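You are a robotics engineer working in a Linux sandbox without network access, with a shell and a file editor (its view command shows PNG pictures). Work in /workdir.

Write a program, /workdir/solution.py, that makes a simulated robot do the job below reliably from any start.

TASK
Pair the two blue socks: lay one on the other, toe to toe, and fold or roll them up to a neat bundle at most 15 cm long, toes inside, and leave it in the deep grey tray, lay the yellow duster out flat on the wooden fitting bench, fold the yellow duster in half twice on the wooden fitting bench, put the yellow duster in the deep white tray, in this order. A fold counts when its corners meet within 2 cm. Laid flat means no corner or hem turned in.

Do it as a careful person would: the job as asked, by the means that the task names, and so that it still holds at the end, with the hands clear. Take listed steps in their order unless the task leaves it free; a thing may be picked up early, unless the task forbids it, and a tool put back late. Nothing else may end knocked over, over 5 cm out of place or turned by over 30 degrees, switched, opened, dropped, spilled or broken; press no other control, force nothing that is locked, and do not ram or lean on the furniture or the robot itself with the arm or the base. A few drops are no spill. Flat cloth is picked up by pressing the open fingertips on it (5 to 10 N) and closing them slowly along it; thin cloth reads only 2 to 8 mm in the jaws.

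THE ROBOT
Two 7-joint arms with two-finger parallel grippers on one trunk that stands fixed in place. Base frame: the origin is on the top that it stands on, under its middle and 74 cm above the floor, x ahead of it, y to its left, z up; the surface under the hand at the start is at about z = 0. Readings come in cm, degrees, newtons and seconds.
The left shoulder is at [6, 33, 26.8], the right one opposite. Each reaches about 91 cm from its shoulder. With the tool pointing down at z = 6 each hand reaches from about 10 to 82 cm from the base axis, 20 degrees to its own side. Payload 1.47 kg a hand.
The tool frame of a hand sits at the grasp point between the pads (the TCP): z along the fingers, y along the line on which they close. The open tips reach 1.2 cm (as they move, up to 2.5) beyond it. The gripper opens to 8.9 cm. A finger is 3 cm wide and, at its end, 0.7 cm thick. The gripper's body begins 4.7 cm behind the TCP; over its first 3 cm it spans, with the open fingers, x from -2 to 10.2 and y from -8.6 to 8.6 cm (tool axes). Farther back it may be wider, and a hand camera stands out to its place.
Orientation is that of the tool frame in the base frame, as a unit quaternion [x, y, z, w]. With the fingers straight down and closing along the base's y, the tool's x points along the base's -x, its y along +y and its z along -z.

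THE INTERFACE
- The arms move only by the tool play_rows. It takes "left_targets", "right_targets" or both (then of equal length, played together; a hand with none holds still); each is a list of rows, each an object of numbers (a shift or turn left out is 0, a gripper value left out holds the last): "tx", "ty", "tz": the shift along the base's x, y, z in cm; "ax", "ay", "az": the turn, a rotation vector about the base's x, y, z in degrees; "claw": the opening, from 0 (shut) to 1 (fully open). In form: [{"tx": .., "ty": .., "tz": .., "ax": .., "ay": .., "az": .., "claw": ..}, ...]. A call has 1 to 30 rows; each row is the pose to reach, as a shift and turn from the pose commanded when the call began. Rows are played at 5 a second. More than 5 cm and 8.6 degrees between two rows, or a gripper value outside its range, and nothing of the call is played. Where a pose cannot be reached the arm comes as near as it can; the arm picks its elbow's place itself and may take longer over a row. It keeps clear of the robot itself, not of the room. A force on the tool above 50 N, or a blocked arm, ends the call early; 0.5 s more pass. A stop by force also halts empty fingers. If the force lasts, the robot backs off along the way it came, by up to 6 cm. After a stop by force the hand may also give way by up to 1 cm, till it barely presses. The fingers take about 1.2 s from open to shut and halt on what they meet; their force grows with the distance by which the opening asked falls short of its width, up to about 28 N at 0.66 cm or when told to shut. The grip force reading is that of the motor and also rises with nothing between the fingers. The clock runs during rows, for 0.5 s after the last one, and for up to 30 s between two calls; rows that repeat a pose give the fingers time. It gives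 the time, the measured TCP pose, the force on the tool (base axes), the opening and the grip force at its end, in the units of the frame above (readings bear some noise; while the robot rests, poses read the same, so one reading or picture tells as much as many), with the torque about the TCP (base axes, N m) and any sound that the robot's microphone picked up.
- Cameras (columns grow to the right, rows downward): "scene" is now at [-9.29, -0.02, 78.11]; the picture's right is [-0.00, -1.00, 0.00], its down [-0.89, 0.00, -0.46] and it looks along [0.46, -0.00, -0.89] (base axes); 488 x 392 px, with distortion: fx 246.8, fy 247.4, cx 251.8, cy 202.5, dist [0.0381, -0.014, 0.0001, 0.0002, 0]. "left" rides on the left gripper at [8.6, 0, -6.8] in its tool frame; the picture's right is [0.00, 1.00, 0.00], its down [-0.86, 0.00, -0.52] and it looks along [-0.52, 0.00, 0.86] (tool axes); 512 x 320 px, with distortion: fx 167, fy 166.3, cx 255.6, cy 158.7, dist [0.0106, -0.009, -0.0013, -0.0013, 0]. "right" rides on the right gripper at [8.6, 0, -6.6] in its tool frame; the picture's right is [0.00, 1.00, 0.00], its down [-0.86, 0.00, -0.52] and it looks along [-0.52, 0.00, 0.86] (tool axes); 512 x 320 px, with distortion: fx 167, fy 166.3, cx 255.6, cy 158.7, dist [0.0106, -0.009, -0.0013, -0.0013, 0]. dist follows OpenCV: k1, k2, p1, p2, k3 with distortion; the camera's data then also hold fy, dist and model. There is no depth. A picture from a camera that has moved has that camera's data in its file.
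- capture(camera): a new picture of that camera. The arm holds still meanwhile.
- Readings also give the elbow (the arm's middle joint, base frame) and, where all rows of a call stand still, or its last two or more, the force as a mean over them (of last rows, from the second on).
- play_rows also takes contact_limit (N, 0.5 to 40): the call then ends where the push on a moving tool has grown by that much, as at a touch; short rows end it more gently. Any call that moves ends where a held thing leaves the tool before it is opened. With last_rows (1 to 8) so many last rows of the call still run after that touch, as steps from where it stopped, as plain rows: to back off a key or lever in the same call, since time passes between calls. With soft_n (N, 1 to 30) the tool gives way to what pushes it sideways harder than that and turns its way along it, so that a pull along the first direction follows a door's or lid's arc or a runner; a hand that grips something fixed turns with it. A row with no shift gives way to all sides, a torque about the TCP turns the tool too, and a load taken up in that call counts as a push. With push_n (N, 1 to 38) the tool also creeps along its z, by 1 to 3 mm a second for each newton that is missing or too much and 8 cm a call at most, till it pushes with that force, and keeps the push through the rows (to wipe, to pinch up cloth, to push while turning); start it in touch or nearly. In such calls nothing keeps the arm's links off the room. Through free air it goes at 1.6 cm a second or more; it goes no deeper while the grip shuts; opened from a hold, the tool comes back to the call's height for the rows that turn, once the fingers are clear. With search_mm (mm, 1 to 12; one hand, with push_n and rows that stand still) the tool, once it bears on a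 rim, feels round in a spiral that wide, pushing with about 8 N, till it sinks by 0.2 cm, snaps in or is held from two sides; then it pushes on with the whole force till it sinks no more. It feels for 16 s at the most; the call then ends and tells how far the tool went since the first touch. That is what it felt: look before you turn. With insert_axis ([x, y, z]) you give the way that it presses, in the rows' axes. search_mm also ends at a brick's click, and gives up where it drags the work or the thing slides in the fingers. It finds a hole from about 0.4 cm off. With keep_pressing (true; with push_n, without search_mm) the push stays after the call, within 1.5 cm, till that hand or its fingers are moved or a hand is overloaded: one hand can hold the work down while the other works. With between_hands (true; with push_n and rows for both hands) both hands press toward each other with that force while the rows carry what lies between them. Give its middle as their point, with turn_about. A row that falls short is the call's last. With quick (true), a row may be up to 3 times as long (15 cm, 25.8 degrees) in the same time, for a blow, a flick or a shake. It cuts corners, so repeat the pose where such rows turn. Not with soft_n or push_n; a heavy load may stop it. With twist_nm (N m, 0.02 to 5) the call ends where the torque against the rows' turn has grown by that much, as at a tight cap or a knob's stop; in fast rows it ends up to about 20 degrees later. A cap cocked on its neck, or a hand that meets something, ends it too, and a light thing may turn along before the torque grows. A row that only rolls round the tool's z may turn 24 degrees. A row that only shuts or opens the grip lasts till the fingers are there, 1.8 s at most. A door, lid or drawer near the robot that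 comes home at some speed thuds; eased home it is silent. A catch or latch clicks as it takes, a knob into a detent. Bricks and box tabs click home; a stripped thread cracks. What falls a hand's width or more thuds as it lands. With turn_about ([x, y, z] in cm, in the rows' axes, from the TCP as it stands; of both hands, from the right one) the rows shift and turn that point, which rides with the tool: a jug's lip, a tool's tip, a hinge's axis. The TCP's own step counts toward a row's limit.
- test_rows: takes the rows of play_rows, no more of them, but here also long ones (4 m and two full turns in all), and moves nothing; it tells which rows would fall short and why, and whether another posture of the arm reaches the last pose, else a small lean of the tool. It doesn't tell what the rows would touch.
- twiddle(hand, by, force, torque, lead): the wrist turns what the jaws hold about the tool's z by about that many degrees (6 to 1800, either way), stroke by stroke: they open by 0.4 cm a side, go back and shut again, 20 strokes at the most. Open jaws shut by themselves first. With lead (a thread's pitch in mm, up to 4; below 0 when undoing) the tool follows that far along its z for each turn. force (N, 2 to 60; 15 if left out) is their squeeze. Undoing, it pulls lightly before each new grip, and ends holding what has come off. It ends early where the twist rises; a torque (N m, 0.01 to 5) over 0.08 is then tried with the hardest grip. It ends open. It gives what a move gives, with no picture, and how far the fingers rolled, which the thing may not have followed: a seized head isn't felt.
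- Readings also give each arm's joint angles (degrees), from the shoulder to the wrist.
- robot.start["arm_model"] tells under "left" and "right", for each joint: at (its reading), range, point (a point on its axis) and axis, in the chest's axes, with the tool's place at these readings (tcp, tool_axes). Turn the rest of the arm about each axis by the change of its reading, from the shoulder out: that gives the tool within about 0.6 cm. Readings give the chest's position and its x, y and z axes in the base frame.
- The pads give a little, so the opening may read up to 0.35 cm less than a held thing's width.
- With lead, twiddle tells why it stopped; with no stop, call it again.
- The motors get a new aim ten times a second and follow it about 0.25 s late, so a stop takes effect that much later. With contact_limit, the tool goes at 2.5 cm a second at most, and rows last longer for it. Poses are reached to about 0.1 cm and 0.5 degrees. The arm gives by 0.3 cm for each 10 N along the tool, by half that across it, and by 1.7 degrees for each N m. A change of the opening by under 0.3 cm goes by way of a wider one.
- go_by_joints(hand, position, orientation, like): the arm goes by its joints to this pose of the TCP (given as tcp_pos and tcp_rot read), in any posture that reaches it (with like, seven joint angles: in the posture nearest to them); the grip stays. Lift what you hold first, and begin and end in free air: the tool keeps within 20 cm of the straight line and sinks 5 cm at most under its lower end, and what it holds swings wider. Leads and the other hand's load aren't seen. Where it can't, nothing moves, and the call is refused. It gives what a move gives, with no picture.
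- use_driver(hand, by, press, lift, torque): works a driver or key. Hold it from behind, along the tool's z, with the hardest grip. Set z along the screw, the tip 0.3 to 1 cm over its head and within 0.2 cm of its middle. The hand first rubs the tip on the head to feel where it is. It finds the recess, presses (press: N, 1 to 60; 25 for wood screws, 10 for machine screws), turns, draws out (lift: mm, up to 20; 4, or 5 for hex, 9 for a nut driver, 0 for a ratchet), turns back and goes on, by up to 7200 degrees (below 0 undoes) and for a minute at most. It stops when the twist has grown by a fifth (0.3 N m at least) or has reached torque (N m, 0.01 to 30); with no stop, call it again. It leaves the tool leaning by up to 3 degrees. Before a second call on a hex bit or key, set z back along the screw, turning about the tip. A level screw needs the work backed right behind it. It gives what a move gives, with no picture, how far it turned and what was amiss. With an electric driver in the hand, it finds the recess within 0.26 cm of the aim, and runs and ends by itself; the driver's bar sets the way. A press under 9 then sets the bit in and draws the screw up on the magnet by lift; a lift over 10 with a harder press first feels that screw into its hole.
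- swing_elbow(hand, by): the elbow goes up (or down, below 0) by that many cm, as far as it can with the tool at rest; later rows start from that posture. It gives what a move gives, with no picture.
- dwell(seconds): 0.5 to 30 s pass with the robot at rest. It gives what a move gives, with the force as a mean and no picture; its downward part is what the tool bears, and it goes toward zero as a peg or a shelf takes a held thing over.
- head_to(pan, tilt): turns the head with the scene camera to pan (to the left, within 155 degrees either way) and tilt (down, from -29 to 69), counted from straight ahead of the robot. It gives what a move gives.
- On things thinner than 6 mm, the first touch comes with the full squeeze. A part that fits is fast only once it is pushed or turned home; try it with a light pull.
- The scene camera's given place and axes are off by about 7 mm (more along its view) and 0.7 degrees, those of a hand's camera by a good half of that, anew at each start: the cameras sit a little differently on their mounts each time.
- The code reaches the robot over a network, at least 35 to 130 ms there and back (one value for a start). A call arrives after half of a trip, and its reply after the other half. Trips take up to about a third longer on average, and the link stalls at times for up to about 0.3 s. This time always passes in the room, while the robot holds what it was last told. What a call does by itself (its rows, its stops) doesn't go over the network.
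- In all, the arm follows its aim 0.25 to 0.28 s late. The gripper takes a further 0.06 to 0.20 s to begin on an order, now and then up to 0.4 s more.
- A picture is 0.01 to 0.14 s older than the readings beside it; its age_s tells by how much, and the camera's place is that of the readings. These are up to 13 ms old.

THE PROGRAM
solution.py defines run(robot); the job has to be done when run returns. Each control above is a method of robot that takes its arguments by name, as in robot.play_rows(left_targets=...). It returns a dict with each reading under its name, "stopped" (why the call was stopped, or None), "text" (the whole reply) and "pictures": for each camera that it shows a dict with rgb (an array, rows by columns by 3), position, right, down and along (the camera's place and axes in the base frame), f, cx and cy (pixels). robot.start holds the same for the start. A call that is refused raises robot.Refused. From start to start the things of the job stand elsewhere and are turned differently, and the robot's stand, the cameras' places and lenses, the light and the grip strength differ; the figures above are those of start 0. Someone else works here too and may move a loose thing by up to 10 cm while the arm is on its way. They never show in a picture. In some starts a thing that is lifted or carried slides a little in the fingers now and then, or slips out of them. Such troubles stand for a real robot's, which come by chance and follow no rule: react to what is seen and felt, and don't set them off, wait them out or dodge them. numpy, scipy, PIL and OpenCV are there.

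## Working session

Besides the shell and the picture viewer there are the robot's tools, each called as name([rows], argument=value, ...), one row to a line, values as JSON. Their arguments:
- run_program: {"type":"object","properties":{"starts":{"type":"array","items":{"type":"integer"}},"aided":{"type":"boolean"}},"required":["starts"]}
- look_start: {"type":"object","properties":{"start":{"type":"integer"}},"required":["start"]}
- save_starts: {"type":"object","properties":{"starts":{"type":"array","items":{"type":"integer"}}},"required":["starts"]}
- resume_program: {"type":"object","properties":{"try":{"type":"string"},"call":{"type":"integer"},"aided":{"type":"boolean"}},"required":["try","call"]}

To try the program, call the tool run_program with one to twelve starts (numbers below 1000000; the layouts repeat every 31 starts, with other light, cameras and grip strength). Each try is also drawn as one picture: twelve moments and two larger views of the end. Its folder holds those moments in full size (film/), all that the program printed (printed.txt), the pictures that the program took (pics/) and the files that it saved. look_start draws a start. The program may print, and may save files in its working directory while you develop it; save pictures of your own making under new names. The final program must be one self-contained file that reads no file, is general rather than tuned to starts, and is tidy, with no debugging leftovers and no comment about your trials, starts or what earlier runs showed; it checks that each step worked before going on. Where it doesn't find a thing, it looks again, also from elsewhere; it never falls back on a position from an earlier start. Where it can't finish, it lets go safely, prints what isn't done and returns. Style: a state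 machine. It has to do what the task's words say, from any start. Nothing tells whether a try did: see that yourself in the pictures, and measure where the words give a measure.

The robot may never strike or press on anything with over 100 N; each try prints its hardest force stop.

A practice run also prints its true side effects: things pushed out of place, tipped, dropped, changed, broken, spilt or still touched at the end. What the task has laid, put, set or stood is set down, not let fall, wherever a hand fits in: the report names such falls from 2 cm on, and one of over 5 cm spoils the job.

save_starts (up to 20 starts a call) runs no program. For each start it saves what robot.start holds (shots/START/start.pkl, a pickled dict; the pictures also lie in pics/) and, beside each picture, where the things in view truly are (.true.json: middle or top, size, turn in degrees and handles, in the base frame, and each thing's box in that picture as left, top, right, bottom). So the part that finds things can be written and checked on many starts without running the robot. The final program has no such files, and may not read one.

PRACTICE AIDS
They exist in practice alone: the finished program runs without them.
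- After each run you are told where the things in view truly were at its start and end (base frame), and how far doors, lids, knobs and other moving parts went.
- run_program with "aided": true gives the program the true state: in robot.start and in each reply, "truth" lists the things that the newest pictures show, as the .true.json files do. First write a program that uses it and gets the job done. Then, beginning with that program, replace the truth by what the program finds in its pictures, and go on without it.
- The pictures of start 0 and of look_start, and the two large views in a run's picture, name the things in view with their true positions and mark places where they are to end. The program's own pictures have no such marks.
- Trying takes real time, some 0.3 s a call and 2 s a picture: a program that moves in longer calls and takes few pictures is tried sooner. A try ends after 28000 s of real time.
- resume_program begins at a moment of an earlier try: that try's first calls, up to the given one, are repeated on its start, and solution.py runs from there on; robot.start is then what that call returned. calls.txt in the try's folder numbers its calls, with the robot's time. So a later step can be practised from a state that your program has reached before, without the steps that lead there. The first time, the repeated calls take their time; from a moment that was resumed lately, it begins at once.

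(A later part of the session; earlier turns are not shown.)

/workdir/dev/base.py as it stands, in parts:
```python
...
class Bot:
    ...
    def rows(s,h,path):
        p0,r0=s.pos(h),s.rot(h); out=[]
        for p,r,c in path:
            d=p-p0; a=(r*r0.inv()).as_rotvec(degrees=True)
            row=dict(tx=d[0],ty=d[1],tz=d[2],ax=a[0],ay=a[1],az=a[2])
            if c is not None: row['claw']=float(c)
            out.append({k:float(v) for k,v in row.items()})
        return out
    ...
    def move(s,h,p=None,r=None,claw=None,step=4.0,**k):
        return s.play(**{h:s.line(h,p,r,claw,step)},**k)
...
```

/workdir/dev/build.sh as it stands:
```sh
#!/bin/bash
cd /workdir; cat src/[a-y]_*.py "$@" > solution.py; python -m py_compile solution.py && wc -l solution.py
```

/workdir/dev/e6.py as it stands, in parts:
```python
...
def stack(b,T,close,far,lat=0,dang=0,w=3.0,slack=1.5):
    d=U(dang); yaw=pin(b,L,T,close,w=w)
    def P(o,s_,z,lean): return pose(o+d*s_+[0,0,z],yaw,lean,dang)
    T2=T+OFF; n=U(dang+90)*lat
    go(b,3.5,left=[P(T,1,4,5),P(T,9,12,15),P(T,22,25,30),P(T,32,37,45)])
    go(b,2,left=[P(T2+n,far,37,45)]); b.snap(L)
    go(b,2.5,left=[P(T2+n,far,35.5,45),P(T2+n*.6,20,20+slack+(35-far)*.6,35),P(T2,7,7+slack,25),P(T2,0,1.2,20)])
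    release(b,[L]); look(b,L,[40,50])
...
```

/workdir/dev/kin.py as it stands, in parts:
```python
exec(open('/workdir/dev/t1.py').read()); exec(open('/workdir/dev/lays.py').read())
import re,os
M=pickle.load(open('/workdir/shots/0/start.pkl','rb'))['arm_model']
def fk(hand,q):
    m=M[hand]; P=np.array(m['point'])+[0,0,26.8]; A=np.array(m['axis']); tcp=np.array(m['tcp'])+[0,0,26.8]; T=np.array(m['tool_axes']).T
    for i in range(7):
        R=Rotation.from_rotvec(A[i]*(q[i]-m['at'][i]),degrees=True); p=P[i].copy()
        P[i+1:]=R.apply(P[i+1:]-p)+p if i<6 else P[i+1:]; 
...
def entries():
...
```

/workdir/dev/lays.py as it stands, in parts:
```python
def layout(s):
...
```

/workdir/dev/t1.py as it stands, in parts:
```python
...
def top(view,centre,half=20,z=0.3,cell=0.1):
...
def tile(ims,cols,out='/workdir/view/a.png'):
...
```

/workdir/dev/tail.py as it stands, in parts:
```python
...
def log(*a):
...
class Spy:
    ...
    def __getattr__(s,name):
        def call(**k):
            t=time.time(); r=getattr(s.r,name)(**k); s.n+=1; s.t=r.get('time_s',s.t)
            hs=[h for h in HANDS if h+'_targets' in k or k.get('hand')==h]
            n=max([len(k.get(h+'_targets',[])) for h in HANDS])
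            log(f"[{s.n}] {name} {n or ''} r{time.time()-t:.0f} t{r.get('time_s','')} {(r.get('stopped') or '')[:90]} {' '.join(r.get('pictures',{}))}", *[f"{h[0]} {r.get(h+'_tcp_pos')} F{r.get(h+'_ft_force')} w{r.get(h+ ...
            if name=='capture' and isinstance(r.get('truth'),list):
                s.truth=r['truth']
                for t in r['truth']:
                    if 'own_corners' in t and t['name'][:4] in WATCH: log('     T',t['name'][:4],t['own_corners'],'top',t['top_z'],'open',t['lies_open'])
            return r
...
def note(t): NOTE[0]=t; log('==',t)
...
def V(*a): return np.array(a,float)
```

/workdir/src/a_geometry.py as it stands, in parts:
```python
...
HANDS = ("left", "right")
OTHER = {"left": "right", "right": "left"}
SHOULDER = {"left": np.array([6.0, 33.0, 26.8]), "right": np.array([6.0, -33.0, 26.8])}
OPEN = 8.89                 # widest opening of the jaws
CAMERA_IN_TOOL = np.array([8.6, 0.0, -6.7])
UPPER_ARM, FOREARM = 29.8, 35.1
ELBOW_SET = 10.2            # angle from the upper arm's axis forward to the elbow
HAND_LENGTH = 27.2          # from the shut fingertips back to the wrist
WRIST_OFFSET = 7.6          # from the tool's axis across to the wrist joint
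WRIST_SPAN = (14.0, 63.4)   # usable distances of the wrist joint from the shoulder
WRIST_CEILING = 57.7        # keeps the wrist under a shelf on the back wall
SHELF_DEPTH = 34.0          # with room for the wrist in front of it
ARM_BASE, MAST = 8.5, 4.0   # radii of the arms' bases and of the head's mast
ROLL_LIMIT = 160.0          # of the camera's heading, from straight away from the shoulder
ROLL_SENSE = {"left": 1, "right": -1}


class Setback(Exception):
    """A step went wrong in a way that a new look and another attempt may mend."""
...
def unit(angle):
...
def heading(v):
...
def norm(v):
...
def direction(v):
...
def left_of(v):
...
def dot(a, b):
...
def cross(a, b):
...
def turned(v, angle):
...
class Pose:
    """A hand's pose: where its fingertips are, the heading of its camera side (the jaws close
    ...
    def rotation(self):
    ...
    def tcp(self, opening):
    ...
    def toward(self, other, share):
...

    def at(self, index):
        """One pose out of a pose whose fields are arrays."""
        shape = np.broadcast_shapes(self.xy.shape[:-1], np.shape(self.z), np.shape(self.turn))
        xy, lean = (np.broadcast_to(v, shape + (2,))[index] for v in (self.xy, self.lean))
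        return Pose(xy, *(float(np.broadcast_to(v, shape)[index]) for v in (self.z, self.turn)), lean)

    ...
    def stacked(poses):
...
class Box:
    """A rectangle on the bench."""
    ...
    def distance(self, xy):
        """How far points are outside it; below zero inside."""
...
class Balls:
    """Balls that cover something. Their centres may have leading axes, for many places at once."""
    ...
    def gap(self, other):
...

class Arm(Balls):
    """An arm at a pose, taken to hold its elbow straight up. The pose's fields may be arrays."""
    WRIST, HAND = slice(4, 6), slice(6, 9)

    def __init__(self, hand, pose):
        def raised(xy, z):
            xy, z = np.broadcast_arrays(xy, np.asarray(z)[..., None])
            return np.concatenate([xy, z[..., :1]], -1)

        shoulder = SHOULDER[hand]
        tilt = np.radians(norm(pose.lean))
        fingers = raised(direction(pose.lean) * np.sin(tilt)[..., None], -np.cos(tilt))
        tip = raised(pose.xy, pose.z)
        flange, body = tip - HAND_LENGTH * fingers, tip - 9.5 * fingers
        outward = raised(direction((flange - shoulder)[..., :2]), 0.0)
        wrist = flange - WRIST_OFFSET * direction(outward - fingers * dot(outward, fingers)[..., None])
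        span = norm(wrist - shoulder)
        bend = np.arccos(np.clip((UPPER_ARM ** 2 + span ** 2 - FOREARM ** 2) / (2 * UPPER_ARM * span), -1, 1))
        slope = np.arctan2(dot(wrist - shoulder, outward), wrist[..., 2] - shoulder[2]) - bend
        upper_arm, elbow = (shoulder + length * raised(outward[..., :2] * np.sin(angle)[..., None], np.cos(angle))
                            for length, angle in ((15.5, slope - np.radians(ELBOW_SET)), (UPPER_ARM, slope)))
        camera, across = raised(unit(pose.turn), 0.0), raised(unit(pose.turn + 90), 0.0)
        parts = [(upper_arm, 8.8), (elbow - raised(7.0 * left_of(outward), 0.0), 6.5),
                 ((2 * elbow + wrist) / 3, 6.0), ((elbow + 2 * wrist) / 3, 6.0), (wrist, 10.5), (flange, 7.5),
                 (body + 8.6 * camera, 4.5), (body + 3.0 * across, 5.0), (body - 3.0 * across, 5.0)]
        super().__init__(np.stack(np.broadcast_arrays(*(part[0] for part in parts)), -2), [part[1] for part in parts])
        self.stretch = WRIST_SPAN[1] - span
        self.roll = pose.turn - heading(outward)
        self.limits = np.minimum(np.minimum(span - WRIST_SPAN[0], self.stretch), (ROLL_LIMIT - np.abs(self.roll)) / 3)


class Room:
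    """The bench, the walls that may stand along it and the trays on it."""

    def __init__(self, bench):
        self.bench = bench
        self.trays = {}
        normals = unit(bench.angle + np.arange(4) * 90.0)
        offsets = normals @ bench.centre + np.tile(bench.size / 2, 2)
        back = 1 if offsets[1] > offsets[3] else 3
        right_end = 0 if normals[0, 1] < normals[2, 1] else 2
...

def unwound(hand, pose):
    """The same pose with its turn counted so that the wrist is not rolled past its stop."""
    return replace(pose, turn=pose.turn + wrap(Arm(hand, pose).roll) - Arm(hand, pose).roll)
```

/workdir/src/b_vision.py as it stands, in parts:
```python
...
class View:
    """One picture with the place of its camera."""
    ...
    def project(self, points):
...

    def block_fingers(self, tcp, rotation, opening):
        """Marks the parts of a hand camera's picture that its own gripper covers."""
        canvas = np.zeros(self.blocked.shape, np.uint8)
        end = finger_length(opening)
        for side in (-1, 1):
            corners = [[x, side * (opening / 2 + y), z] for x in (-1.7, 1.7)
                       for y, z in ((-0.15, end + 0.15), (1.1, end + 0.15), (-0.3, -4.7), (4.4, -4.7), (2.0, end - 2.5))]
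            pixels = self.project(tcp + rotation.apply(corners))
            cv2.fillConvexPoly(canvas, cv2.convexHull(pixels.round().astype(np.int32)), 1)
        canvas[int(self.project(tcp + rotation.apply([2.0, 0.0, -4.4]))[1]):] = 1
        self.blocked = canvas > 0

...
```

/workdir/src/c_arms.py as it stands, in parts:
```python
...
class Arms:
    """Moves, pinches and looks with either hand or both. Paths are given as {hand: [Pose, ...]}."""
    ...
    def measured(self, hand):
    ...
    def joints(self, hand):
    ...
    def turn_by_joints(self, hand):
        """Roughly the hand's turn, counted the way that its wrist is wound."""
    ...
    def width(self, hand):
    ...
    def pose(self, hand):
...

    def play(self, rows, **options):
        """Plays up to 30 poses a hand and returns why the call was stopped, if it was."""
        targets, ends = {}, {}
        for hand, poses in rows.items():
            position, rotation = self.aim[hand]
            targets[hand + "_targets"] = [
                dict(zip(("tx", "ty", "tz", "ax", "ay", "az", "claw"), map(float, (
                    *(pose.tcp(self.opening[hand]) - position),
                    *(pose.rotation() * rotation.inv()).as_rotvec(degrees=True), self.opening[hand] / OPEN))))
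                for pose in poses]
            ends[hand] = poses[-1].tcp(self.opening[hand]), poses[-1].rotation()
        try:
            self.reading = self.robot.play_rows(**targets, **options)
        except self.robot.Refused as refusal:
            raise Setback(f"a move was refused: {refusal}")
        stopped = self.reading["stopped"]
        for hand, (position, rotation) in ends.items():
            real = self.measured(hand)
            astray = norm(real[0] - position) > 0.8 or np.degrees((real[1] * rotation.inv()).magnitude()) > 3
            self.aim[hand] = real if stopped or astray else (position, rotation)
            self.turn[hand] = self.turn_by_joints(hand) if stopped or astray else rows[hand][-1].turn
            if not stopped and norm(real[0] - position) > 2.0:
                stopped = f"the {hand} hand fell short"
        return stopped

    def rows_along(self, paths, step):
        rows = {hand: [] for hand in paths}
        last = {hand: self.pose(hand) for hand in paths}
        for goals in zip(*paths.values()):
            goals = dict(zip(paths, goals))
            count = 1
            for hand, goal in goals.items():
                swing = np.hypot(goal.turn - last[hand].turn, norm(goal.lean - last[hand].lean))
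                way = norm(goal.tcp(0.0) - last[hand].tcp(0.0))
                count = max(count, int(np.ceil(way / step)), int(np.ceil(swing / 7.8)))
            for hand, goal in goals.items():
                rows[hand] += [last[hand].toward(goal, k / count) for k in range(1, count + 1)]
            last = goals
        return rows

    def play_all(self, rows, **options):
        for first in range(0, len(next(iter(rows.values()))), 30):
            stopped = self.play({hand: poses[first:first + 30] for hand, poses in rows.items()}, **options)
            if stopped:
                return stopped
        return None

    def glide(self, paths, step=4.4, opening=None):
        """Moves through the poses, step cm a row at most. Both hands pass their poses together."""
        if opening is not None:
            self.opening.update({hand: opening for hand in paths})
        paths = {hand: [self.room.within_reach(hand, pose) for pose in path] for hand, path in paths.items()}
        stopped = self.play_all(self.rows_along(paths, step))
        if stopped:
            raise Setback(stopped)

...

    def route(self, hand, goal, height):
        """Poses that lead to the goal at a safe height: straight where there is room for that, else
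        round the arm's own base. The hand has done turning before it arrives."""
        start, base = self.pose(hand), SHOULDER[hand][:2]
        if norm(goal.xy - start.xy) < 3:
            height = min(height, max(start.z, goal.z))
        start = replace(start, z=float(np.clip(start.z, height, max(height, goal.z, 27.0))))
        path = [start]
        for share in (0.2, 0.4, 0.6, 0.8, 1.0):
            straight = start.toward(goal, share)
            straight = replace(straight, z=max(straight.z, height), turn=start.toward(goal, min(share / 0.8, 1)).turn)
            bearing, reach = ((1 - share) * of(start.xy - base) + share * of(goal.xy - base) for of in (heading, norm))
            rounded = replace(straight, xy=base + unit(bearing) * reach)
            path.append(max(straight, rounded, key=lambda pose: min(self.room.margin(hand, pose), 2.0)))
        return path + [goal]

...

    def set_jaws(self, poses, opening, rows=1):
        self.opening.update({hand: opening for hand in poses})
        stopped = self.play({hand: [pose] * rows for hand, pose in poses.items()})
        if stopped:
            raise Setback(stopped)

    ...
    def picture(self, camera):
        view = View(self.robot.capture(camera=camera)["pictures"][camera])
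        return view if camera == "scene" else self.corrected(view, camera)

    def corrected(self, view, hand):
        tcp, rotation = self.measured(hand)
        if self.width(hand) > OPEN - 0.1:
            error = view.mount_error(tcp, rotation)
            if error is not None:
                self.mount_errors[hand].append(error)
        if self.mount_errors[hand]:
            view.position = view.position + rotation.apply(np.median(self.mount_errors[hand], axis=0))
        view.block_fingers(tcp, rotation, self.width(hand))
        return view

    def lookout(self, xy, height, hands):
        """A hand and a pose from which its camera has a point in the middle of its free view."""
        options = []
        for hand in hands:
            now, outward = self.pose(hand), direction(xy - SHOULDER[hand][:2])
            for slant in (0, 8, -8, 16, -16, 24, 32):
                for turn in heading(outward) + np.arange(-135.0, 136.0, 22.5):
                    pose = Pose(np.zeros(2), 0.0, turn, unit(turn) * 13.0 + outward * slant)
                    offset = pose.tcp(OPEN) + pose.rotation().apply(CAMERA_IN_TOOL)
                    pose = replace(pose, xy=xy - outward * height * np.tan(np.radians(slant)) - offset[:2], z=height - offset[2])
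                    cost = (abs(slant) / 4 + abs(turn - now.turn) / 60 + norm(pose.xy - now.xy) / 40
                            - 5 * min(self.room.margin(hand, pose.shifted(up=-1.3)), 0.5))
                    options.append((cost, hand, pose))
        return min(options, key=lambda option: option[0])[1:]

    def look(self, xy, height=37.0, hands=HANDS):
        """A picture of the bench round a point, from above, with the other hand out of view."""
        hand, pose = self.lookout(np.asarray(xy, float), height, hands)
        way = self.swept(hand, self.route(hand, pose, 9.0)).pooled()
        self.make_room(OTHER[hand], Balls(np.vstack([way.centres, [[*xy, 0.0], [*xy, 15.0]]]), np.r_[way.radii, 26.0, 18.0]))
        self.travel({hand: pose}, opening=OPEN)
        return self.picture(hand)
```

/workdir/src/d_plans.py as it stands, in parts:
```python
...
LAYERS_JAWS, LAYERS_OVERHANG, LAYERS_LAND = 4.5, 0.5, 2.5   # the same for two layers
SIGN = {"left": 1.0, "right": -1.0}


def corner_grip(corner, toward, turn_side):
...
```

View /workdir/view/a.png

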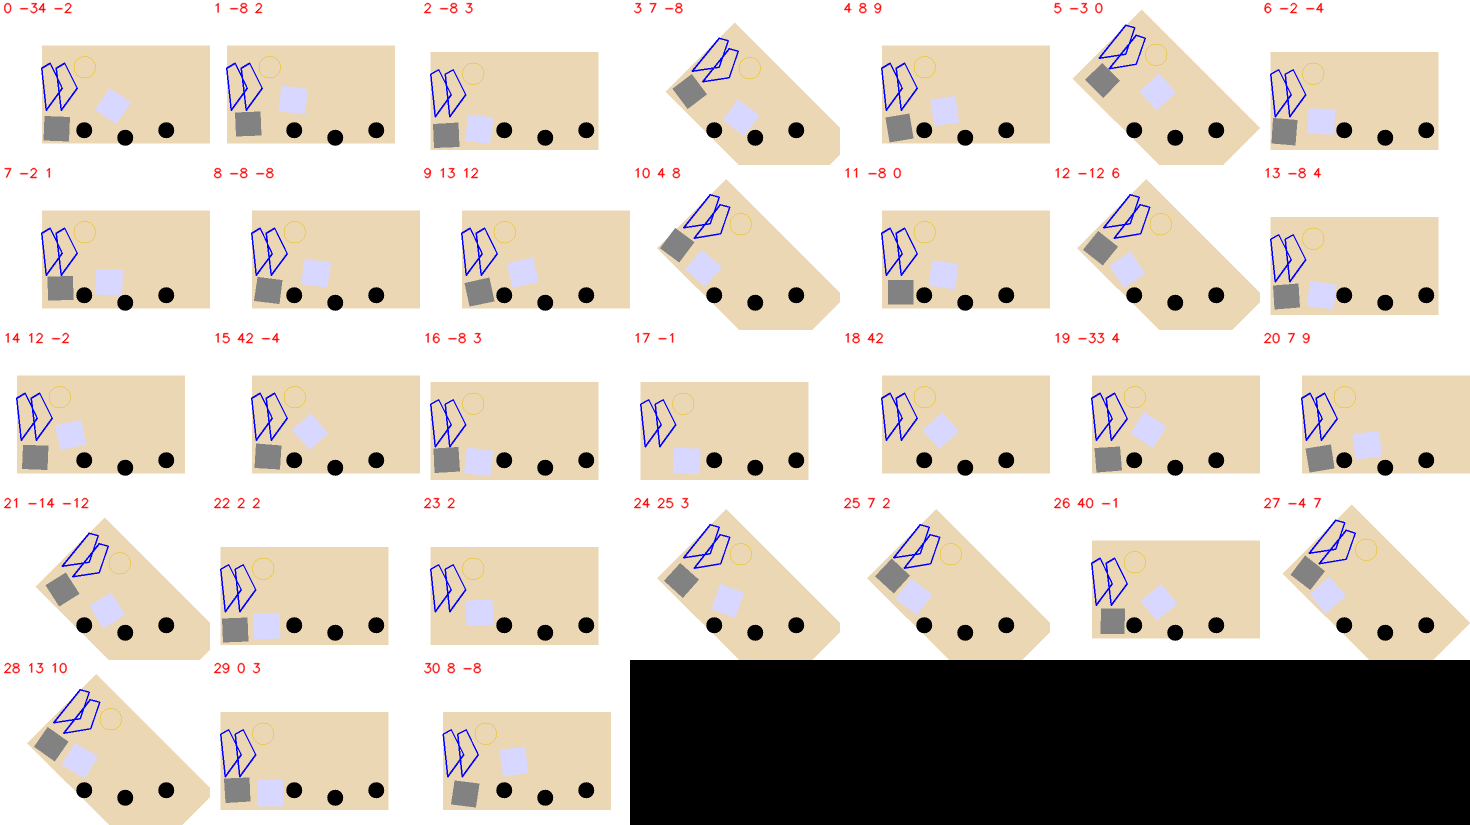

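```bash
cd /workdir; cp -r src /tmp/src_old; python - <<'E'
import re
p='src/a_geometry.py'; s=open(p).read()
s=s.replace('''ELBOW_SET = 10.2            # angle from the upper arm's axis forward to the elbow
''','''ELBOW_SET = 10.2            # angle from the upper arm's axis forward to the elbow
FOREARM_SET = 12.75         # angle from the line between elbow and wrist down to the forearm's axis
''')
s=s.replace('''WRIST_CEILING = 57.7        # keeps the wrist under a shelf on the back wall
SHELF_DEPTH = 34.0          # with room for the wrist in front of it
''','''SHELF_HEIGHT, SHELF_DEPTH = 63.0, 24.0      # of the shelf on the wall behind the bench
''')
s=s.replace('''ROLL_SENSE = {"left": 1, "right": -1}
''','''SIGN = {"left": 1.0, "right": -1.0}
CLEAR = 11.0                # height at which the fingertips pass over everything on the bench
''')
a=s.index('class Arm(Balls):'); b=s.index('def unwound')
s=s[:a]+'''class Arm(Balls):
    """An arm at a pose, with its elbow straight up. The pose's fields may be arrays."""
    RADII = np.array([8.8, 6.5, 5.0, 6.0, 5.5, 10.5, 7.5, 4.5, 5.0, 5.0])
    TOPS = np.array([8.8, 6.0, 4.7, 6.0, 5.0, 5.3, 5.3, 4.5, 5.0, 5.0])     # how far each part rises over its middle
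    HAND = slice(7, 10)

    def __init__(self, hand, pose):
        def raised(xy, z):
            xy, z = np.broadcast_arrays(xy, np.asarray(z)[..., None])
            return np.concatenate([xy, z[..., :1]], -1)

        def slope_of(v):
            return np.degrees(np.arctan2(dot(v, outward), v[..., 2]))

        def sloping(angle):
            return raised(outward[..., :2] * unit(angle)[..., 1:], unit(angle)[..., 0])

        shoulder, tilt = SHOULDER[hand], unit(norm(pose.lean))
        fingers = raised(direction(pose.lean) * tilt[..., 1:], -tilt[..., 0])
        tip = raised(pose.xy, pose.z)
        flange, body = tip - HAND_LENGTH * fingers, tip - 9.5 * fingers
        outward = raised(direction((flange - shoulder)[..., :2]), 0.0)
        wrist = flange - WRIST_OFFSET * direction(outward - fingers * dot(outward, fingers)[..., None])
        span = norm(wrist - shoulder)
        bend = np.arccos(np.clip((UPPER_ARM ** 2 + span ** 2 - FOREARM ** 2) / (2 * UPPER_ARM * span), -1, 1))
        upper = slope_of(wrist - shoulder) - np.degrees(bend) - ELBOW_SET
        elbow = shoulder + UPPER_ARM * sloping(upper + ELBOW_SET)
        fore = slope_of(wrist - elbow) + FOREARM_SET
        camera, across = raised(unit(pose.turn), 0.0), raised(unit(pose.turn + 90), 0.0)
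        parts = [shoulder + 15.5 * sloping(upper), elbow - raised(7.0 * left_of(outward), 0.0),
                 *(wrist - length * sloping(fore) for length in (28.0, 21.0, 11.0)), wrist, flange,
                 body + 8.6 * camera, body + 3.0 * across, body - 3.0 * across]
        super().__init__(np.stack(np.broadcast_arrays(*parts), -2), self.RADII)
        self.roll = pose.turn - heading(outward)
        self.joints = (-SIGN[hand] * heading(outward), upper, 0.0, fore - upper, 0.0, slope_of(fingers) % 360 - fore, SIGN[hand] * self.roll)
        self.limits = np.minimum(np.minimum(span - WRIST_SPAN[0], WRIST_SPAN[1] - span), (ROLL_LIMIT - np.abs(self.roll)) / 3)


class Room:
    """The bench, the walls that may stand along it, the trays on it and where an idle hand waits."""

    def __init__(self, bench):
        self.bench = bench
        self.trays = {}
        normals = unit(bench.angle + np.arange(4) * 90.0)
        offsets = normals @ bench.centre + np.tile(bench.size / 2, 2)
        back = 1 if offsets[1] > offsets[3] else 3
        right_end = 0 if normals[0, 1] < normals[2, 1] else 2
        self.wall_normals, self.wall_offsets = normals[[back, right_end]], offsets[[back, right_end]]
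        self.home = {hand: self.farthest_aside(hand) for hand in HANDS}

    def farthest_aside(self, hand):
        bearings = SIGN[hand] * np.arange(-45.0, 71.0, 5.0)
        poses = Pose(SHOULDER[hand][:2] + 29.0 * unit(bearings), CLEAR, bearings)
        return poses.at(np.argmin(np.r_[self.margin(hand, poses)[1:] > 1.0, False]))

    def off_obstacles(self, xy):
        """How far points of the bench top are from the trays and the robot's own feet."""
        feet = [norm(xy - foot[:2]) - 7.5 for foot in (*SHOULDER.values(), np.zeros(2))]
        return np.min(feet + [tray.distance(xy) for tray in self.trays.values()], axis=0)

    def free(self, xy):
        """How far points are inside the clear part of the bench top."""
        return np.minimum(-self.bench.distance(xy), self.off_obstacles(xy))

    def margin(self, hand, pose, alone=False):
        """The room, in cm, that an arm has left at poses to its own limits, the robot and the walls,
        and when it works alone also to the other arm at home."""
        arm = Arm(hand, pose)
        xy, z = arm.centres[..., :2], arm.centres[..., 2]
        off_walls = self.wall_offsets - xy @ self.wall_normals.T - arm.radii[:, None]
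        margins = [off_walls.min(axis=-1), norm(xy) - MAST - arm.radii,
                   3 * np.maximum(SHELF_HEIGHT - z - arm.TOPS, off_walls[..., 0] - SHELF_DEPTH),
                   *((norm(xy - base[:2]) - ARM_BASE - arm.radii)[..., Arm.HAND] for base in SHOULDER.values())]
        margin = np.minimum(np.concatenate(margins, -1).min(axis=-1), arm.limits)
        return np.minimum(margin, arm.gap(Arm(OTHER[hand], self.home[OTHER[hand]]))) if alone else margin

    def leaning(self, hand, pose, alone=False):
        """The least extra lean, away from the shoulder or toward it, that brings poses within
        reach, and the margin that they have with it."""
        outward = direction(pose.xy - SHOULDER[hand][:2])
        best_lean, best = pose.lean + 0 * outward, self.margin(hand, pose, alone)
        for extra in np.outer(np.arange(5.0, 46.0, 5.0), (1, -1)).ravel():
            if np.all(best >= 0):
                break
            lean = pose.lean + outward * extra
            margin = self.margin(hand, replace(pose, lean=lean), alone)
            better = (best < 0) & (margin > best + 0.2) & (norm(lean) <= 55)
            best_lean, best = np.where(better[..., None], lean, best_lean), np.where(better, margin, best)
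        return best_lean, best

    def within_reach(self, hand, pose):
        return replace(pose, lean=self.leaning(hand, pose)[0])


'''+s[b:]
s=s.replace('''    def at(self, index):''','''    def round_to(self, other, pivot, share):
        """Like toward, but on an arc round a pivot."""
        bearing, reach = ((1 - share) * of(self.xy - pivot) + share * of(other.xy - pivot) for of in (heading, norm))
        return replace(self.toward(other, share), xy=pivot + unit(bearing) * reach)

    def at(self, index):''')
open(p,'w').write(s)
p='src/d_plans.py'; s=open(p).read(); s=s.replace('SIGN = {"left": 1.0, "right": -1.0}\n',''); open(p,'w').write(s)
p='src/c_arms.py'; s=open(p).read(); s=s.replace('ROLL_SENSE','SIGN'); open(p,'w').write(s)
E
cat > /tmp/a.py <<'E'
exec(open('/workdir/dev/kin.py').read())
for h in HANDS:
  for p in (Pose(np.array([40.,10]),5,30),Pose(np.array([30.,SIGN[h]*50]),20,-100,np.array([10.,0]))):
    q=np.array(Arm(h,p).joints,float); P,A,tcp,T=fk(h,q); print(h,q,tcp,p.tcp(0), np.degrees((Rotation.from_matrix(T)*p.rotation().inv()).magnitude()).round(1))
# sag of joint-linear moves
for r0,r1,z in((29,70,11),(29,50,11),(45,70,11),(29,60,25)):
    a,b=(np.array(Arm('right',Pose(SHOULDER['right'][:2]+[r,0],z,0)).joints,float) for r in(r0,r1)); print(r0,r1,[ (fk('right',a+(b-a)*t)[2][[0,2]]-[6,2.5]).round(1).tolist() for t in(.25,.5,.75)])
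for s in (0,1,2,14,3,10,27):
    R=layout(s); print(s,[(h,R.home[h].xy.round(0).tolist(),R.home[h].turn) for h in HANDS])
E
python /tmp/a.py
```

```text
left [ 34.08   4.09   0.   140.64   0.    35.27  64.08] [39.98 10.01  7.48] [40.   10.    7.43] 0.0
left [ -41.41  -43.69    0.    156.03    0.     60.12 -141.41] [27.71 52.15 22.28] [29.58 50.   22.39] 6.6
right [ 51.67  25.81   0.   109.15   0.    45.04  21.67] [39.99  9.99  7.51] [40.   10.    7.43] 0.0
right [-41.41 -43.69   0.   156.03   0.    60.12  58.59] [ 27.72 -52.15  22.3 ] [ 29.58 -50.    22.39] 6.6
29 70 [[41.7, 16.3], [53.7, 17.8], [63.5, 15.8]]
29 50 [[34.2, 12.4], [39.6, 12.8], [44.9, 12.4]]
45 70 [[53.4, 12.6], [60.6, 13.1], [66.2, 12.5]]
29 60 [[36.7, 28.3], [44.8, 29.4], [52.8, 28.2]]
0 [('left', [16.0, 60.0], 70.0), ('right', [25.0, -55.0], -50.0)]
1 [('left', [16.0, 60.0], 70.0), ('right', [27.0, -12.0], 45.0)]
2 [('left', [16.0, 60.0], 70.0), ('right', [27.0, -12.0], 45.0)]
14 [('left', [16.0, 60.0], 70.0), ('right', [27.0, -12.0], 45.0)]
3 [('left', [16.0, 60.0], 70.0), ('right', [34.0, -25.0], 15.0)]
10 [('left', [16.0, 60.0], 70.0), ('right', [34.0, -25.0], 15.0)]
27 [('left', [16.0, 60.0], 70.0), ('right', [34.0, -25.0], 15.0)]
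```

```bash
cd /workdir; python - <<'E'
p='src/a_geometry.py'; s=open(p).read()
a=s.index('        bearings = SIGN[hand] * np.arange(-45.0'); b=s.index('    def off_obstacles')
s=s[:a]+'''        bearing, reach = (v.ravel() for v in np.meshgrid(SIGN[hand] * np.arange(-45.0, 61.0, 5.0), np.arange(29.0, 56.0, 2.0)))
        poses = Pose(SHOULDER[hand][:2] + reach[:, None] * unit(bearing), CLEAR, bearing)
        return poses.at(np.argmax(SIGN[hand] * poses.xy[:, 1] - reach + 30 * np.minimum(self.margin(hand, poses), 1.0)))

'''+s[b:]
open(p,'w').write(s)
E
cat > /tmp/a.py <<'E'
exec(open('/workdir/dev/kin.py').read())
for s in (0,1,2,14,3,10,27):
    R=layout(s); print(s,R.bench.centre,[(h,R.home[h].xy.round(0).tolist(),R.home[h].turn,R.margin(h,R.home[h]).round(1)) for h in HANDS])
R=layout(2)
for b in (60,45,30,15,0,-10):
    print(b,[float(R.margin('right',Pose(SHOULDER['right'][:2]+unit(b)*r,11,b)).round(1)) for r in range(29,72,5)])
E
python /tmp/a.py
```

```text
0 [34.5 -0.5] [('left', [21.0, 58.0], 60.0, np.float64(10.2)), ('right', [25.0, -55.0], -50.0, np.float64(1.2))]
1 [34.5 19.5] [('left', [21.0, 58.0], 60.0, np.float64(10.2)), ('right', [35.0, -36.0], -5.0, np.float64(1.8))]
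2 [29.5 24.5] [('left', [21.0, 58.0], 60.0, np.float64(10.2)), ('right', [50.0, -12.0], 25.0, np.float64(1.1))]
14 [34.5 19.5] [('left', [21.0, 58.0], 60.0, np.float64(10.2)), ('right', [35.0, -36.0], -5.0, np.float64(1.8))]
3 [17.  -3.5] [('left', [21.0, 58.0], 60.0, np.float64(10.2)), ('right', [34.0, -25.0], 15.0, np.float64(2.6))]
10 [24.   3.5] [('left', [21.0, 58.0], 60.0, np.float64(10.2)), ('right', [34.0, -25.0], 15.0, np.float64(2.6))]
27 [27.6  7.1] [('left', [21.0, 58.0], 60.0, np.float64(10.2)), ('right', [34.0, -25.0], 15.0, np.float64(2.6))]
60 [-8.6, -3.6, -1.0, 1.1, 3.1, 5.1, 7.0, 5.9, 1.0]
45 [-8.6, -4.5, -0.9, 1.0, 2.7, 4.3, 5.8, 5.9, 1.0]
30 [-7.7, -4.9, -2.3, 0.0, 2.1, 3.2, -0.5, -4.9, -9.2]
15 [-6.2, -4.7, -3.4, -2.2, -1.1, -2.5, -7.3, -12.1, -17.0]
0 [-4.0, -4.0, -4.0, -4.0, -4.0, -4.6, -9.6, -14.6, -19.6]
-10 [-4.7, -5.6, -6.5, -7.3, -8.2, -9.1, -9.9, -13.5, -18.4]
```

```bash
cd /workdir; python - <<'E'
p='src/c_arms.py'; s=open(p).read()
# bookkeeping after a move, shared by rows and joint moves
a=s.index('    def play(self, rows'); b=s.index('    def rows_along')
s=s[:a]+'''    def move(self, control, goals, **arguments):
        """Calls one of the robot's controls and returns why it stopped short of the goals, if it did."""
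        try:
            self.reading = control(**arguments)
        except self.robot.Refused as refusal:
            raise Setback(f"a move was refused: {refusal}")
        stopped = self.reading["stopped"]
        for hand, goal in goals.items():
            position, rotation = self.measured(hand)
            miss = norm(position - goal.tcp(self.opening[hand]))
            if stopped or miss > 0.8 or np.degrees((rotation * goal.rotation().inv()).magnitude()) > 3:
                self.aim[hand], self.turn[hand] = (position, rotation), self.turn_by_joints(hand)
            else:
                self.aim[hand], self.turn[hand] = (goal.tcp(self.opening[hand]), goal.rotation()), goal.turn
            if miss > 2.0 and not stopped:
                stopped = f"the {hand} hand fell short"
        return stopped

    def play(self, rows, **options):
        """Plays rows of poses, as many for each hand, and returns why they were stopped, if they were."""
        def row(hand, pose):
            position, rotation = self.aim[hand]
            values = (*(pose.tcp(self.opening[hand]) - position), *(pose.rotation() * rotation.inv()).as_rotvec(degrees=True),
                      self.opening[hand] / OPEN)
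            return dict(zip(("tx", "ty", "tz", "ax", "ay", "az", "claw"), map(float, values)))

        for first in range(0, len(next(iter(rows.values()))), 30):
            part = {hand: poses[first:first + 30] for hand, poses in rows.items()}
            targets = {hand + "_targets": [row(hand, pose) for pose in poses] for hand, poses in part.items()}
            stopped = self.move(self.robot.play_rows, {hand: poses[-1] for hand, poses in part.items()}, **targets, **options)
            if stopped:
                return stopped
        return None

'''+s[b:]
a=s.index('    def play_all'); b=s.index('    def glide'); s=s[:a]+s[b:]; s=s.replace('self.play_all(','self.play(')
a=s.index('    def route('); b=s.index('    def set_jaws')
s=s[:a]+'''    def swing(self, hand, goal):
        """Goes to a pose by the joints, which also sets the elbow straight up."""
        stopped = self.move(self.robot.go_by_joints, {hand: goal}, hand=hand, position=goal.tcp(self.opening[hand]).tolist(),
                            orientation=goal.rotation().as_quat().tolist(), like=[float(q) for q in Arm(hand, goal).joints])
        if stopped:
            raise Setback(stopped)

    def route(self, hand, goal, other_pose):
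        """The way to a goal, direct or by one pose between, that keeps most clear, and how cramped it is."""
        start, base, other = self.pose(hand), SHOULDER[hand][:2], Arm(OTHER[hand], other_pose)
        start = replace(start, z=max(start.z, CLEAR))

        def cramped(a, b):
            shares = np.linspace(0.1, 0.9, 7)
            poses = Pose.stacked([a.round_to(b, base, share) for share in shares])
            poses.z += 0.016 * shares * (1 - shares) * (norm(a.xy - base) - norm(b.xy - base)) ** 2
            margins = np.minimum(self.room.margin(hand, poses), Arm(hand, poses).gap(other) - 1.0)
            return np.maximum(0.5 - margins, 0.0).sum() + norm(a.xy - b.xy) / 100

        ways = [(cramped(start, goal), [goal])]
        for share in (0.0, 0.5, 1.0) if ways[0][0] > 1.0 else ():
            bearing = heading(start.round_to(goal, base, share).xy - base)
            roll = (Arm(hand, start).roll + Arm(hand, goal).roll) / 2
            for reach in (29.0, 37.0, 45.0, 53.0, 61.0):
                between = Pose(base + unit(bearing) * reach, CLEAR, bearing + roll)
                ways.append((0.5 + cramped(start, between) + cramped(between, goal), [between, goal]))
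        return min(ways, key=lambda way: way[0])

    def travel(self, goals, opening=None):
        """Takes hands through free air to their goals, one after the other, and an idle hand home."""
        goals = {hand: self.room.within_reach(hand, replace(goal, z=max(goal.z, CLEAR))) for hand, goal in goals.items()}
        jaws = {hand: opening if opening is not None and hand in goals else self.opening[hand] for hand in HANDS}
        goals = {**self.room.home, **goals}
        now = {hand: self.pose(hand) for hand in HANDS}
        rising = {hand: [replace(now[hand], z=max(now[hand].z, CLEAR))] for hand in HANDS
                  if now[hand].z < CLEAR - 1.0 or jaws[hand] != self.opening[hand]}
        if rising:
            self.opening.update(jaws)
            self.glide(rising)
        orders = [{first: self.route(first, goals[first], now[second]), second: self.route(second, goals[second], goals[first])}
                  for first, second in OTHER.items()]
        for hand, (_, poses) in min(orders, key=lambda order: sum(way[0] for way in order.values())).items():
            if np.abs(self.joints(hand) - Arm(hand, goals[hand]).joints).max() > 0.5:
                for pose in poses:
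                    self.swing(hand, pose)

'''+s[b:]
a=s.index('    def lookout(')
s=s[:a]+'''    def lookout(self, xy, height, hands):
        """A hand and a pose from which its camera has a point in the middle of its free view."""
        options = []
        for hand in hands:
            now, outward = self.pose(hand), direction(xy - SHOULDER[hand][:2])
            for slant in (0, 8, -8, 16, -16, 24, -24, 32):
                for turn in heading(outward) + np.arange(-135.0, 136.0, 22.5):
                    pose = Pose(np.zeros(2), 0.0, turn, unit(turn) * 13.0 + outward * slant)
                    offset = pose.tcp(OPEN) + pose.rotation().apply(CAMERA_IN_TOOL)
                    pose = replace(pose, xy=xy - outward * height * np.tan(np.radians(slant)) - offset[:2], z=height - offset[2])
                    cost = (abs(slant) / 4 + abs(turn - now.turn) / 60 + norm(pose.xy - now.xy) / 40
                            - 5 * min(self.room.margin(hand, pose, alone=True), 0.5))
                    options.append((cost, hand, pose))
        return min(options, key=lambda option: option[0])[1:]

    def look(self, xy, height=37.0, hands=HANDS):
        """A picture of the bench round a point, from above."""
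        hand, pose = self.lookout(np.asarray(xy, float), height, hands)
        self.travel({hand: pose}, OPEN)
        return self.picture(hand)
'''
s=s.replace('''        view = View(self.robot.capture(camera=camera)["pictures"][camera])
        return view if camera == "scene" else self.corrected(view, camera)
''','''        view = View(self.robot.capture(camera=camera)["pictures"][camera])
        if camera != "scene":
            self.correct(view, camera)
        for hand in HANDS:
            view.block(Balls([[*SHOULDER[hand][:2], z] for z in (3, 9, 15, 21, 27)], [7.0, 7.0, 7.5, 9.0, 10.0]))
            if hand != camera:
                view.block(Arm(hand, self.pose(hand)))
        return view
''').replace('def corrected(self','def correct(self').replace('''        view.block_fingers(tcp, rotation, self.width(hand))
        return view
''','''        view.block_fingers(tcp, rotation, self.width(hand))
''')
open(p,'w').write(s)
p='src/b_vision.py'; s=open(p).read()
s=s.replace('''    def block_fingers(''','''    def block(self, balls):
        """Marks the parts of the picture that balls cover."""
        canvas = self.blocked.astype(np.uint8)
        for centre, radius in zip(balls.centres, balls.radii):
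            ray = direction(centre - self.position)
            side = direction(np.cross(ray, self.axes[1]))
            pixels = self.project(centre + 1.05 * radius * unit(np.arange(0.0, 360.0, 30.0)) @ [side, np.cross(ray, side)])
            if pixels.min() > -1e4:
                cv2.fillConvexPoly(canvas, cv2.convexHull(pixels.round().astype(np.int32)), 1)
        self.blocked = canvas > 0

    def block_fingers(''')
open(p,'w').write(s)
p='dev/tail.py'; s=open(p).read()
s=s.replace("if name=='capture' and isinstance","if name=='go_by_joints': log('     like',np.round(k['like']).astype(int).tolist())\n            if name=='capture' and isinstance")
s+='''
def true_room(T):
    b=[t for t in T if 'bench' in t['name']][0]; R=Room(Box(V(*b['top'][:2]),b['yaw'],V(134,78)))
    for t in T:
        if 'tray' in t['name']: R.trays[t['name'].split()[1]]=Box(V(*t.get('centre',t.get('top'))[:2]),t['yaw'],V(21,20))
    return R
'''
open(p,'w').write(s)
E
cat > dev/e12.py <<'E'
WATCH=[]
def main(r):
    A=Arms(r); T=r.start['truth']; R=A.room=true_room(T)
    for h in HANDS: A.correct(View(r.start['pictures'][h]),h)
    note('s0')
    for pan in (-70,70,0): A.reading=r.head_to(pan=pan,tilt=66); A.picture('scene')
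    note('home'); A.travel({})
    for pan in (0,45,90): A.reading=r.head_to(pan=pan,tilt=60); A.picture('scene')
    b=R.bench; corner=b.centre+turned(V(-56,-28),b.angle)
    note('grey'); A.look(R.trays['grey'].centre if 'grey' in R.trays else corner)
    note('socks'); A.look(b.centre+turned(V(-53.3,5.5),b.angle))
    note('white'); A.look(R.trays['white'].centre)
    note('heap'); A.look(b.centre+turned(V(-33,21.7),b.angle),hands=['right'])
    A.travel({})
E
dev/build.sh dev/tail.py dev/e12.py
```

```text
966 solution.py
```

run_program(starts=[13,5,27,0], aided=true)

```text
start 13: the program ran to its end; ended at 13 s after 8 calls; force stops 0; side effects: none; picture: runs/020_start13/film.png
truly, at the start (base frame, cm): deep grey tray top [5.0, 79.0, 0.4], turned -86.0 degrees; blue sock middle [35.0, 83.6, 0.3], its own corners (two of the hem, then the upper outer ends) [[16.9, 88.0, 0.6], [34.4, 75.2, 0.2], [54.4, 85.1, 0.3], [50.7, 91.7, 0.6]], the middle of its top edge [32.2, 84.8, 0.2], 100% lying open; blue sock middle [35.0, 71.9, 0.3], its own corners (two of the hem, then the upper outer ends) [[16.9, 76.3, 0.6], [34.4, 63.5, 0.2], [54.4, 73.4, 0.3], [50.7, 80.0, 0.6]], the middle of its top edge [32.2, 73.1, 0.2], 100% lying open; yellow duster middle [51.2, 57.4, 1.9], its own corners [[60.4, 63.7, 1.5], [59.7, 53.0, 0.3], [40.4, 51.5, 0.5], [55.3, 67.5, 1.5]], 30% lying open; wooden fitting bench top [29.5, 24.5, 0.0], turned -90.0 degrees; deep white tray middle [6.0, 50.8, 2.3], turned -98.0 degrees
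truly, at the end (base frame, cm): blue sock middle [35.0, 83.6, 0.3], its own corners (two of the hem, then the upper outer ends) [[16.9, 88.0, 0.6], [34.4, 75.2, 0.2], [54.4, 85.1, 0.3], [50.7, 91.7, 0.6]], the middle of its top edge [32.2, 84.8, 0.2], 100% lying open; blue sock middle [35.0, 71.9, 0.3], its own corners (two of the hem, then the upper outer ends) [[16.9, 76.3, 0.6], [34.4, 63.5, 0.2], [54.4, 73.4, 0.3], [50.7, 80.0, 0.6]], the middle of its top edge [32.2, 73.1, 0.2], 100% lying open; yellow duster middle [51.2, 57.4, 1.9], its own corners [[60.4, 63.7, 1.5], [59.7, 53.0, 0.3], [40.4, 51.5, 0.5], [55.3, 67.5, 1.5]], 30% lying open; wooden fitting bench top [29.5, 24.5, 0.0], turned -90.0 degrees; deep white tray top [6.0, 50.8, 0.4], turned -98.0 degrees; deep white tray middle [6.0, 50.8, 2.3], turned -98.0 degrees; deep grey tray middle [5.0, 79.0, 2.3], turned -86.0 degrees
EXC Setback('stopped (right hand): the arm was blocked; the commanded pose is now the measured one')

start 5: the program ran to its end; ended at 12 s after 8 calls; force stops 0; side effects: none; picture: runs/020_start5/film.png
truly, at the start (base frame, cm): deep grey tray top [45.9, 58.1, 0.4], turned -135.0 degrees; blue sock middle [73.3, 45.0, 0.3], its own corners (two of the hem, then the upper outer ends) [[63.6, 60.9, 0.6], [66.9, 39.5, 0.2], [88.1, 32.3, 0.3], [90.0, 39.6, 0.6]], the middle of its top edge [72.1, 47.8, 0.2], 100% lying open; blue sock middle [65.0, 36.7, 0.3], its own corners (two of the hem, then the upper outer ends) [[55.3, 52.6, 0.6], [58.6, 31.2, 0.2], [79.8, 24.0, 0.3], [81.8, 31.3, 0.6]], the middle of its top edge [63.8, 39.5, 0.2], 100% lying open; yellow duster middle [66.2, 15.0, 1.9], its own corners [[77.2, 12.9, 1.5], [69.1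, 5.9, 0.3], [54.4, 18.4, 0.5], [76.2, 19.2, 1.5]], 30% lying open; wooden fitting bench top [27.6, 7.1, 0.0], turned -135.0 degrees; deep white tray top [36.6, 14.0, 0.4], turned -48.0 degrees; deep grey tray middle [45.9, 58.1, 2.3], turned -135.0 degrees; deep white tray middle [36.6, 14.0, 2.3], turned -48.0 degrees
truly, at the end (base frame, cm): deep grey tray top [45.9, 58.1, 0.4], turned -135.0 degrees; blue sock middle [73.3, 45.0, 0.3], its own corners (two of the hem, then the upper outer ends) [[63.6, 60.9, 0.6], [66.9, 39.5, 0.2], [88.1, 32.3, 0.3], [90.0, 39.6, 0.6]], the middle of its top edge [72.1, 47.8, 0.2], 100% lying open; blue sock middle [65.0, 36.7, 0.3], its own corners (two of the hem, then the upper outer ends) [[55.3, 52.6, 0.6], [58.6, 31.2, 0.2], [79.8, 24.0, 0.3], [81.8, 31.3, 0.6]], the middle of its top edge [63.8, 39.5, 0.2], 100% lying open; yellow duster middle [66.2, 15.0, 1.9], its own corners [[77.2, 12.9, 1.5], [69.1, 5.9, 0.3], [54.4, 18.4, 0.5], [76.2, 19.2, 1.5]], 30% lying open; wooden fitting bench top [27.6, 7.1, 0.0], turned -135.0 degrees; deep white tray top [36.6, 14.0, 0.4], turned -48.0 degrees; deep grey tray middle [45.9, 58.1, 2.3], turned -135.0 degrees; deep white tray middle [36.6, 14.0, 2.3], turned -48.0 degrees
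EXC Setback('stopped (right hand): the arm was blocked (forearm on something outside); the commanded pos

start 27: the program ran to its end; ended at 39 s after 31 calls; force stops 0; side effects: none; picture: runs/020_start27/film.png
truly, at the start (base frame, cm): deep grey tray top [47.9, 62.0, 0.4], turned -128.0 degrees; blue sock middle [73.3, 45.0, 0.3], its own corners (two of the hem, then the upper outer ends) [[63.6, 60.9, 0.6], [66.9, 39.5, 0.2], [88.1, 32.3, 0.3], [90.0, 39.6, 0.6]], the middle of its top edge [72.1, 47.8, 0.2], 100% lying open; blue sock middle [65.0, 36.7, 0.3], its own corners (two of the hem, then the upper outer ends) [[55.3, 52.6, 0.6], [58.6, 31.2, 0.2], [79.8, 24.0, 0.3], [81.8, 31.3, 0.6]], the middle of its top edge [63.8, 39.5, 0.2], 100% lying open; yellow duster middle [66.2, 15.0, 1.9], its own corners [[77.2, 12.9, 1.5], [69.1, 5.9, 0.3], [54.4, 18.4, 0.5], [76.2, 19.2, 1.5]], 30% lying open; wooden fitting bench top [27.6, 7.1, 0.0], turned -135.0 degrees; deep white tray top [30.2, 46.1, 0.4], turned 131.0 degrees; deep white tray middle [30.2, 46.1, 2.3], turned 131.0 degrees; deep grey tray middle [47.9, 62.0, 2.3], turned -128.0 degrees
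truly, at the end (base frame, cm): blue sock middle [73.3, 45.0, 0.3], its own corners (two of the hem, then the upper outer ends) [[63.6, 60.9, 0.6], [66.9, 39.5, 0.2], [88.1, 32.3, 0.3], [90.0, 39.6, 0.6]], the middle of its top edge [72.1, 47.8, 0.2], 100% lying open; blue sock middle [65.0, 36.7, 0.3], its own corners (two of the hem, then the upper outer ends) [[55.3, 52.6, 0.6], [58.6, 31.2, 0.2], [79.8, 24.0, 0.3], [81.8, 31.3, 0.6]], the middle of its top edge [63.8, 39.5, 0.2], 100% lying open; yellow duster middle [66.2, 15.0, 1.9], its own corners [[77.2, 12.9, 1.5], [69.1, 5.9, 0.3], [54.4, 18.4, 0.5], [76.2, 19.2, 1.5]], 30% lying open; wooden fitting bench top [27.6, 7.1, 0.0], turned -135.0 degrees; deep white tray top [30.2, 46.1, 0.4], turned 131.0 degrees; deep white tray middle [30.2, 46.1, 2.3], turned 131.0 degrees; deep grey tray middle [47.9, 62.0, 2.3], turned -128.0 degrees

start 0: the program ran to its end; ended at 40 s after 28 calls; force stops 0; side effects: none; picture: runs/020_start0/film.png
truly, at the start (base frame, cm): blue sock middle [40.0, 58.6, 0.3], its own corners (two of the hem, then the upper outer ends) [[21.9, 63.0, 0.6], [39.4, 50.2, 0.2], [59.4, 60.1, 0.3], [55.7, 66.7, 0.6]], the middle of its top edge [37.2, 59.8, 0.2], 100% lying open; blue sock middle [40.0, 46.9, 0.3], its own corners (two of the hem, then the upper outer ends) [[21.9, 51.3, 0.6], [39.4, 38.5, 0.2], [59.4, 48.4, 0.3], [55.7, 55.0, 0.6]], the middle of its top edge [37.2, 48.1, 0.2], 100% lying open; yellow duster middle [56.2, 32.4, 1.9], its own corners [[65.4, 38.7, 1.5], [64.7, 28.0, 0.3], [45.4, 26.5, 0.5], [60.3, 42.5, 1.5]], 30% lying open; wooden fitting bench top [34.5, -0.5, 0.0], turned -90.0 degrees; deep white tray top [25.5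, 9.8, 0.4], turned -34.0 degrees; deep white tray middle [25.5, 9.8, 2.3], turned -34.0 degrees; deep grey tray middle [7.2, 54.9, 2.3], turned -92.0 degrees
truly, at the end (base frame, cm): deep grey tray top [7.2, 54.9, 0.4], turned -92.0 degrees; blue sock middle [40.0, 58.6, 0.3], its own corners (two of the hem, then the upper outer ends) [[21.9, 63.0, 0.6], [39.4, 50.2, 0.2], [59.4, 60.1, 0.3], [55.7, 66.7, 0.6]], the middle of its top edge [37.2, 59.8, 0.2], 100% lying open; blue sock middle [40.0, 46.9, 0.3], its own corners (two of the hem, then the upper outer ends) [[21.9, 51.3, 0.6], [39.4, 38.5, 0.2], [59.4, 48.4, 0.3], [55.7, 55.0, 0.6]], the middle of its top edge [37.2, 48.1, 0.2], 100% lying open; yellow duster middle [56.2, 32.4, 1.9], its own corners [[65.4, 38.7, 1.5], [64.7, 28.0, 0.3], [45.4, 26.5, 0.5], [60.3, 42.5, 1.5]], 30% lying open; wooden fitting bench top [34.5, -0.5, 0.0], turned -90.0 degrees; deep white tray top [25.5, 9.8, 0.4], turned -34.0 degrees; deep grey tray middle [7.2, 54.9, 2.3], turned -92.0 degrees
```

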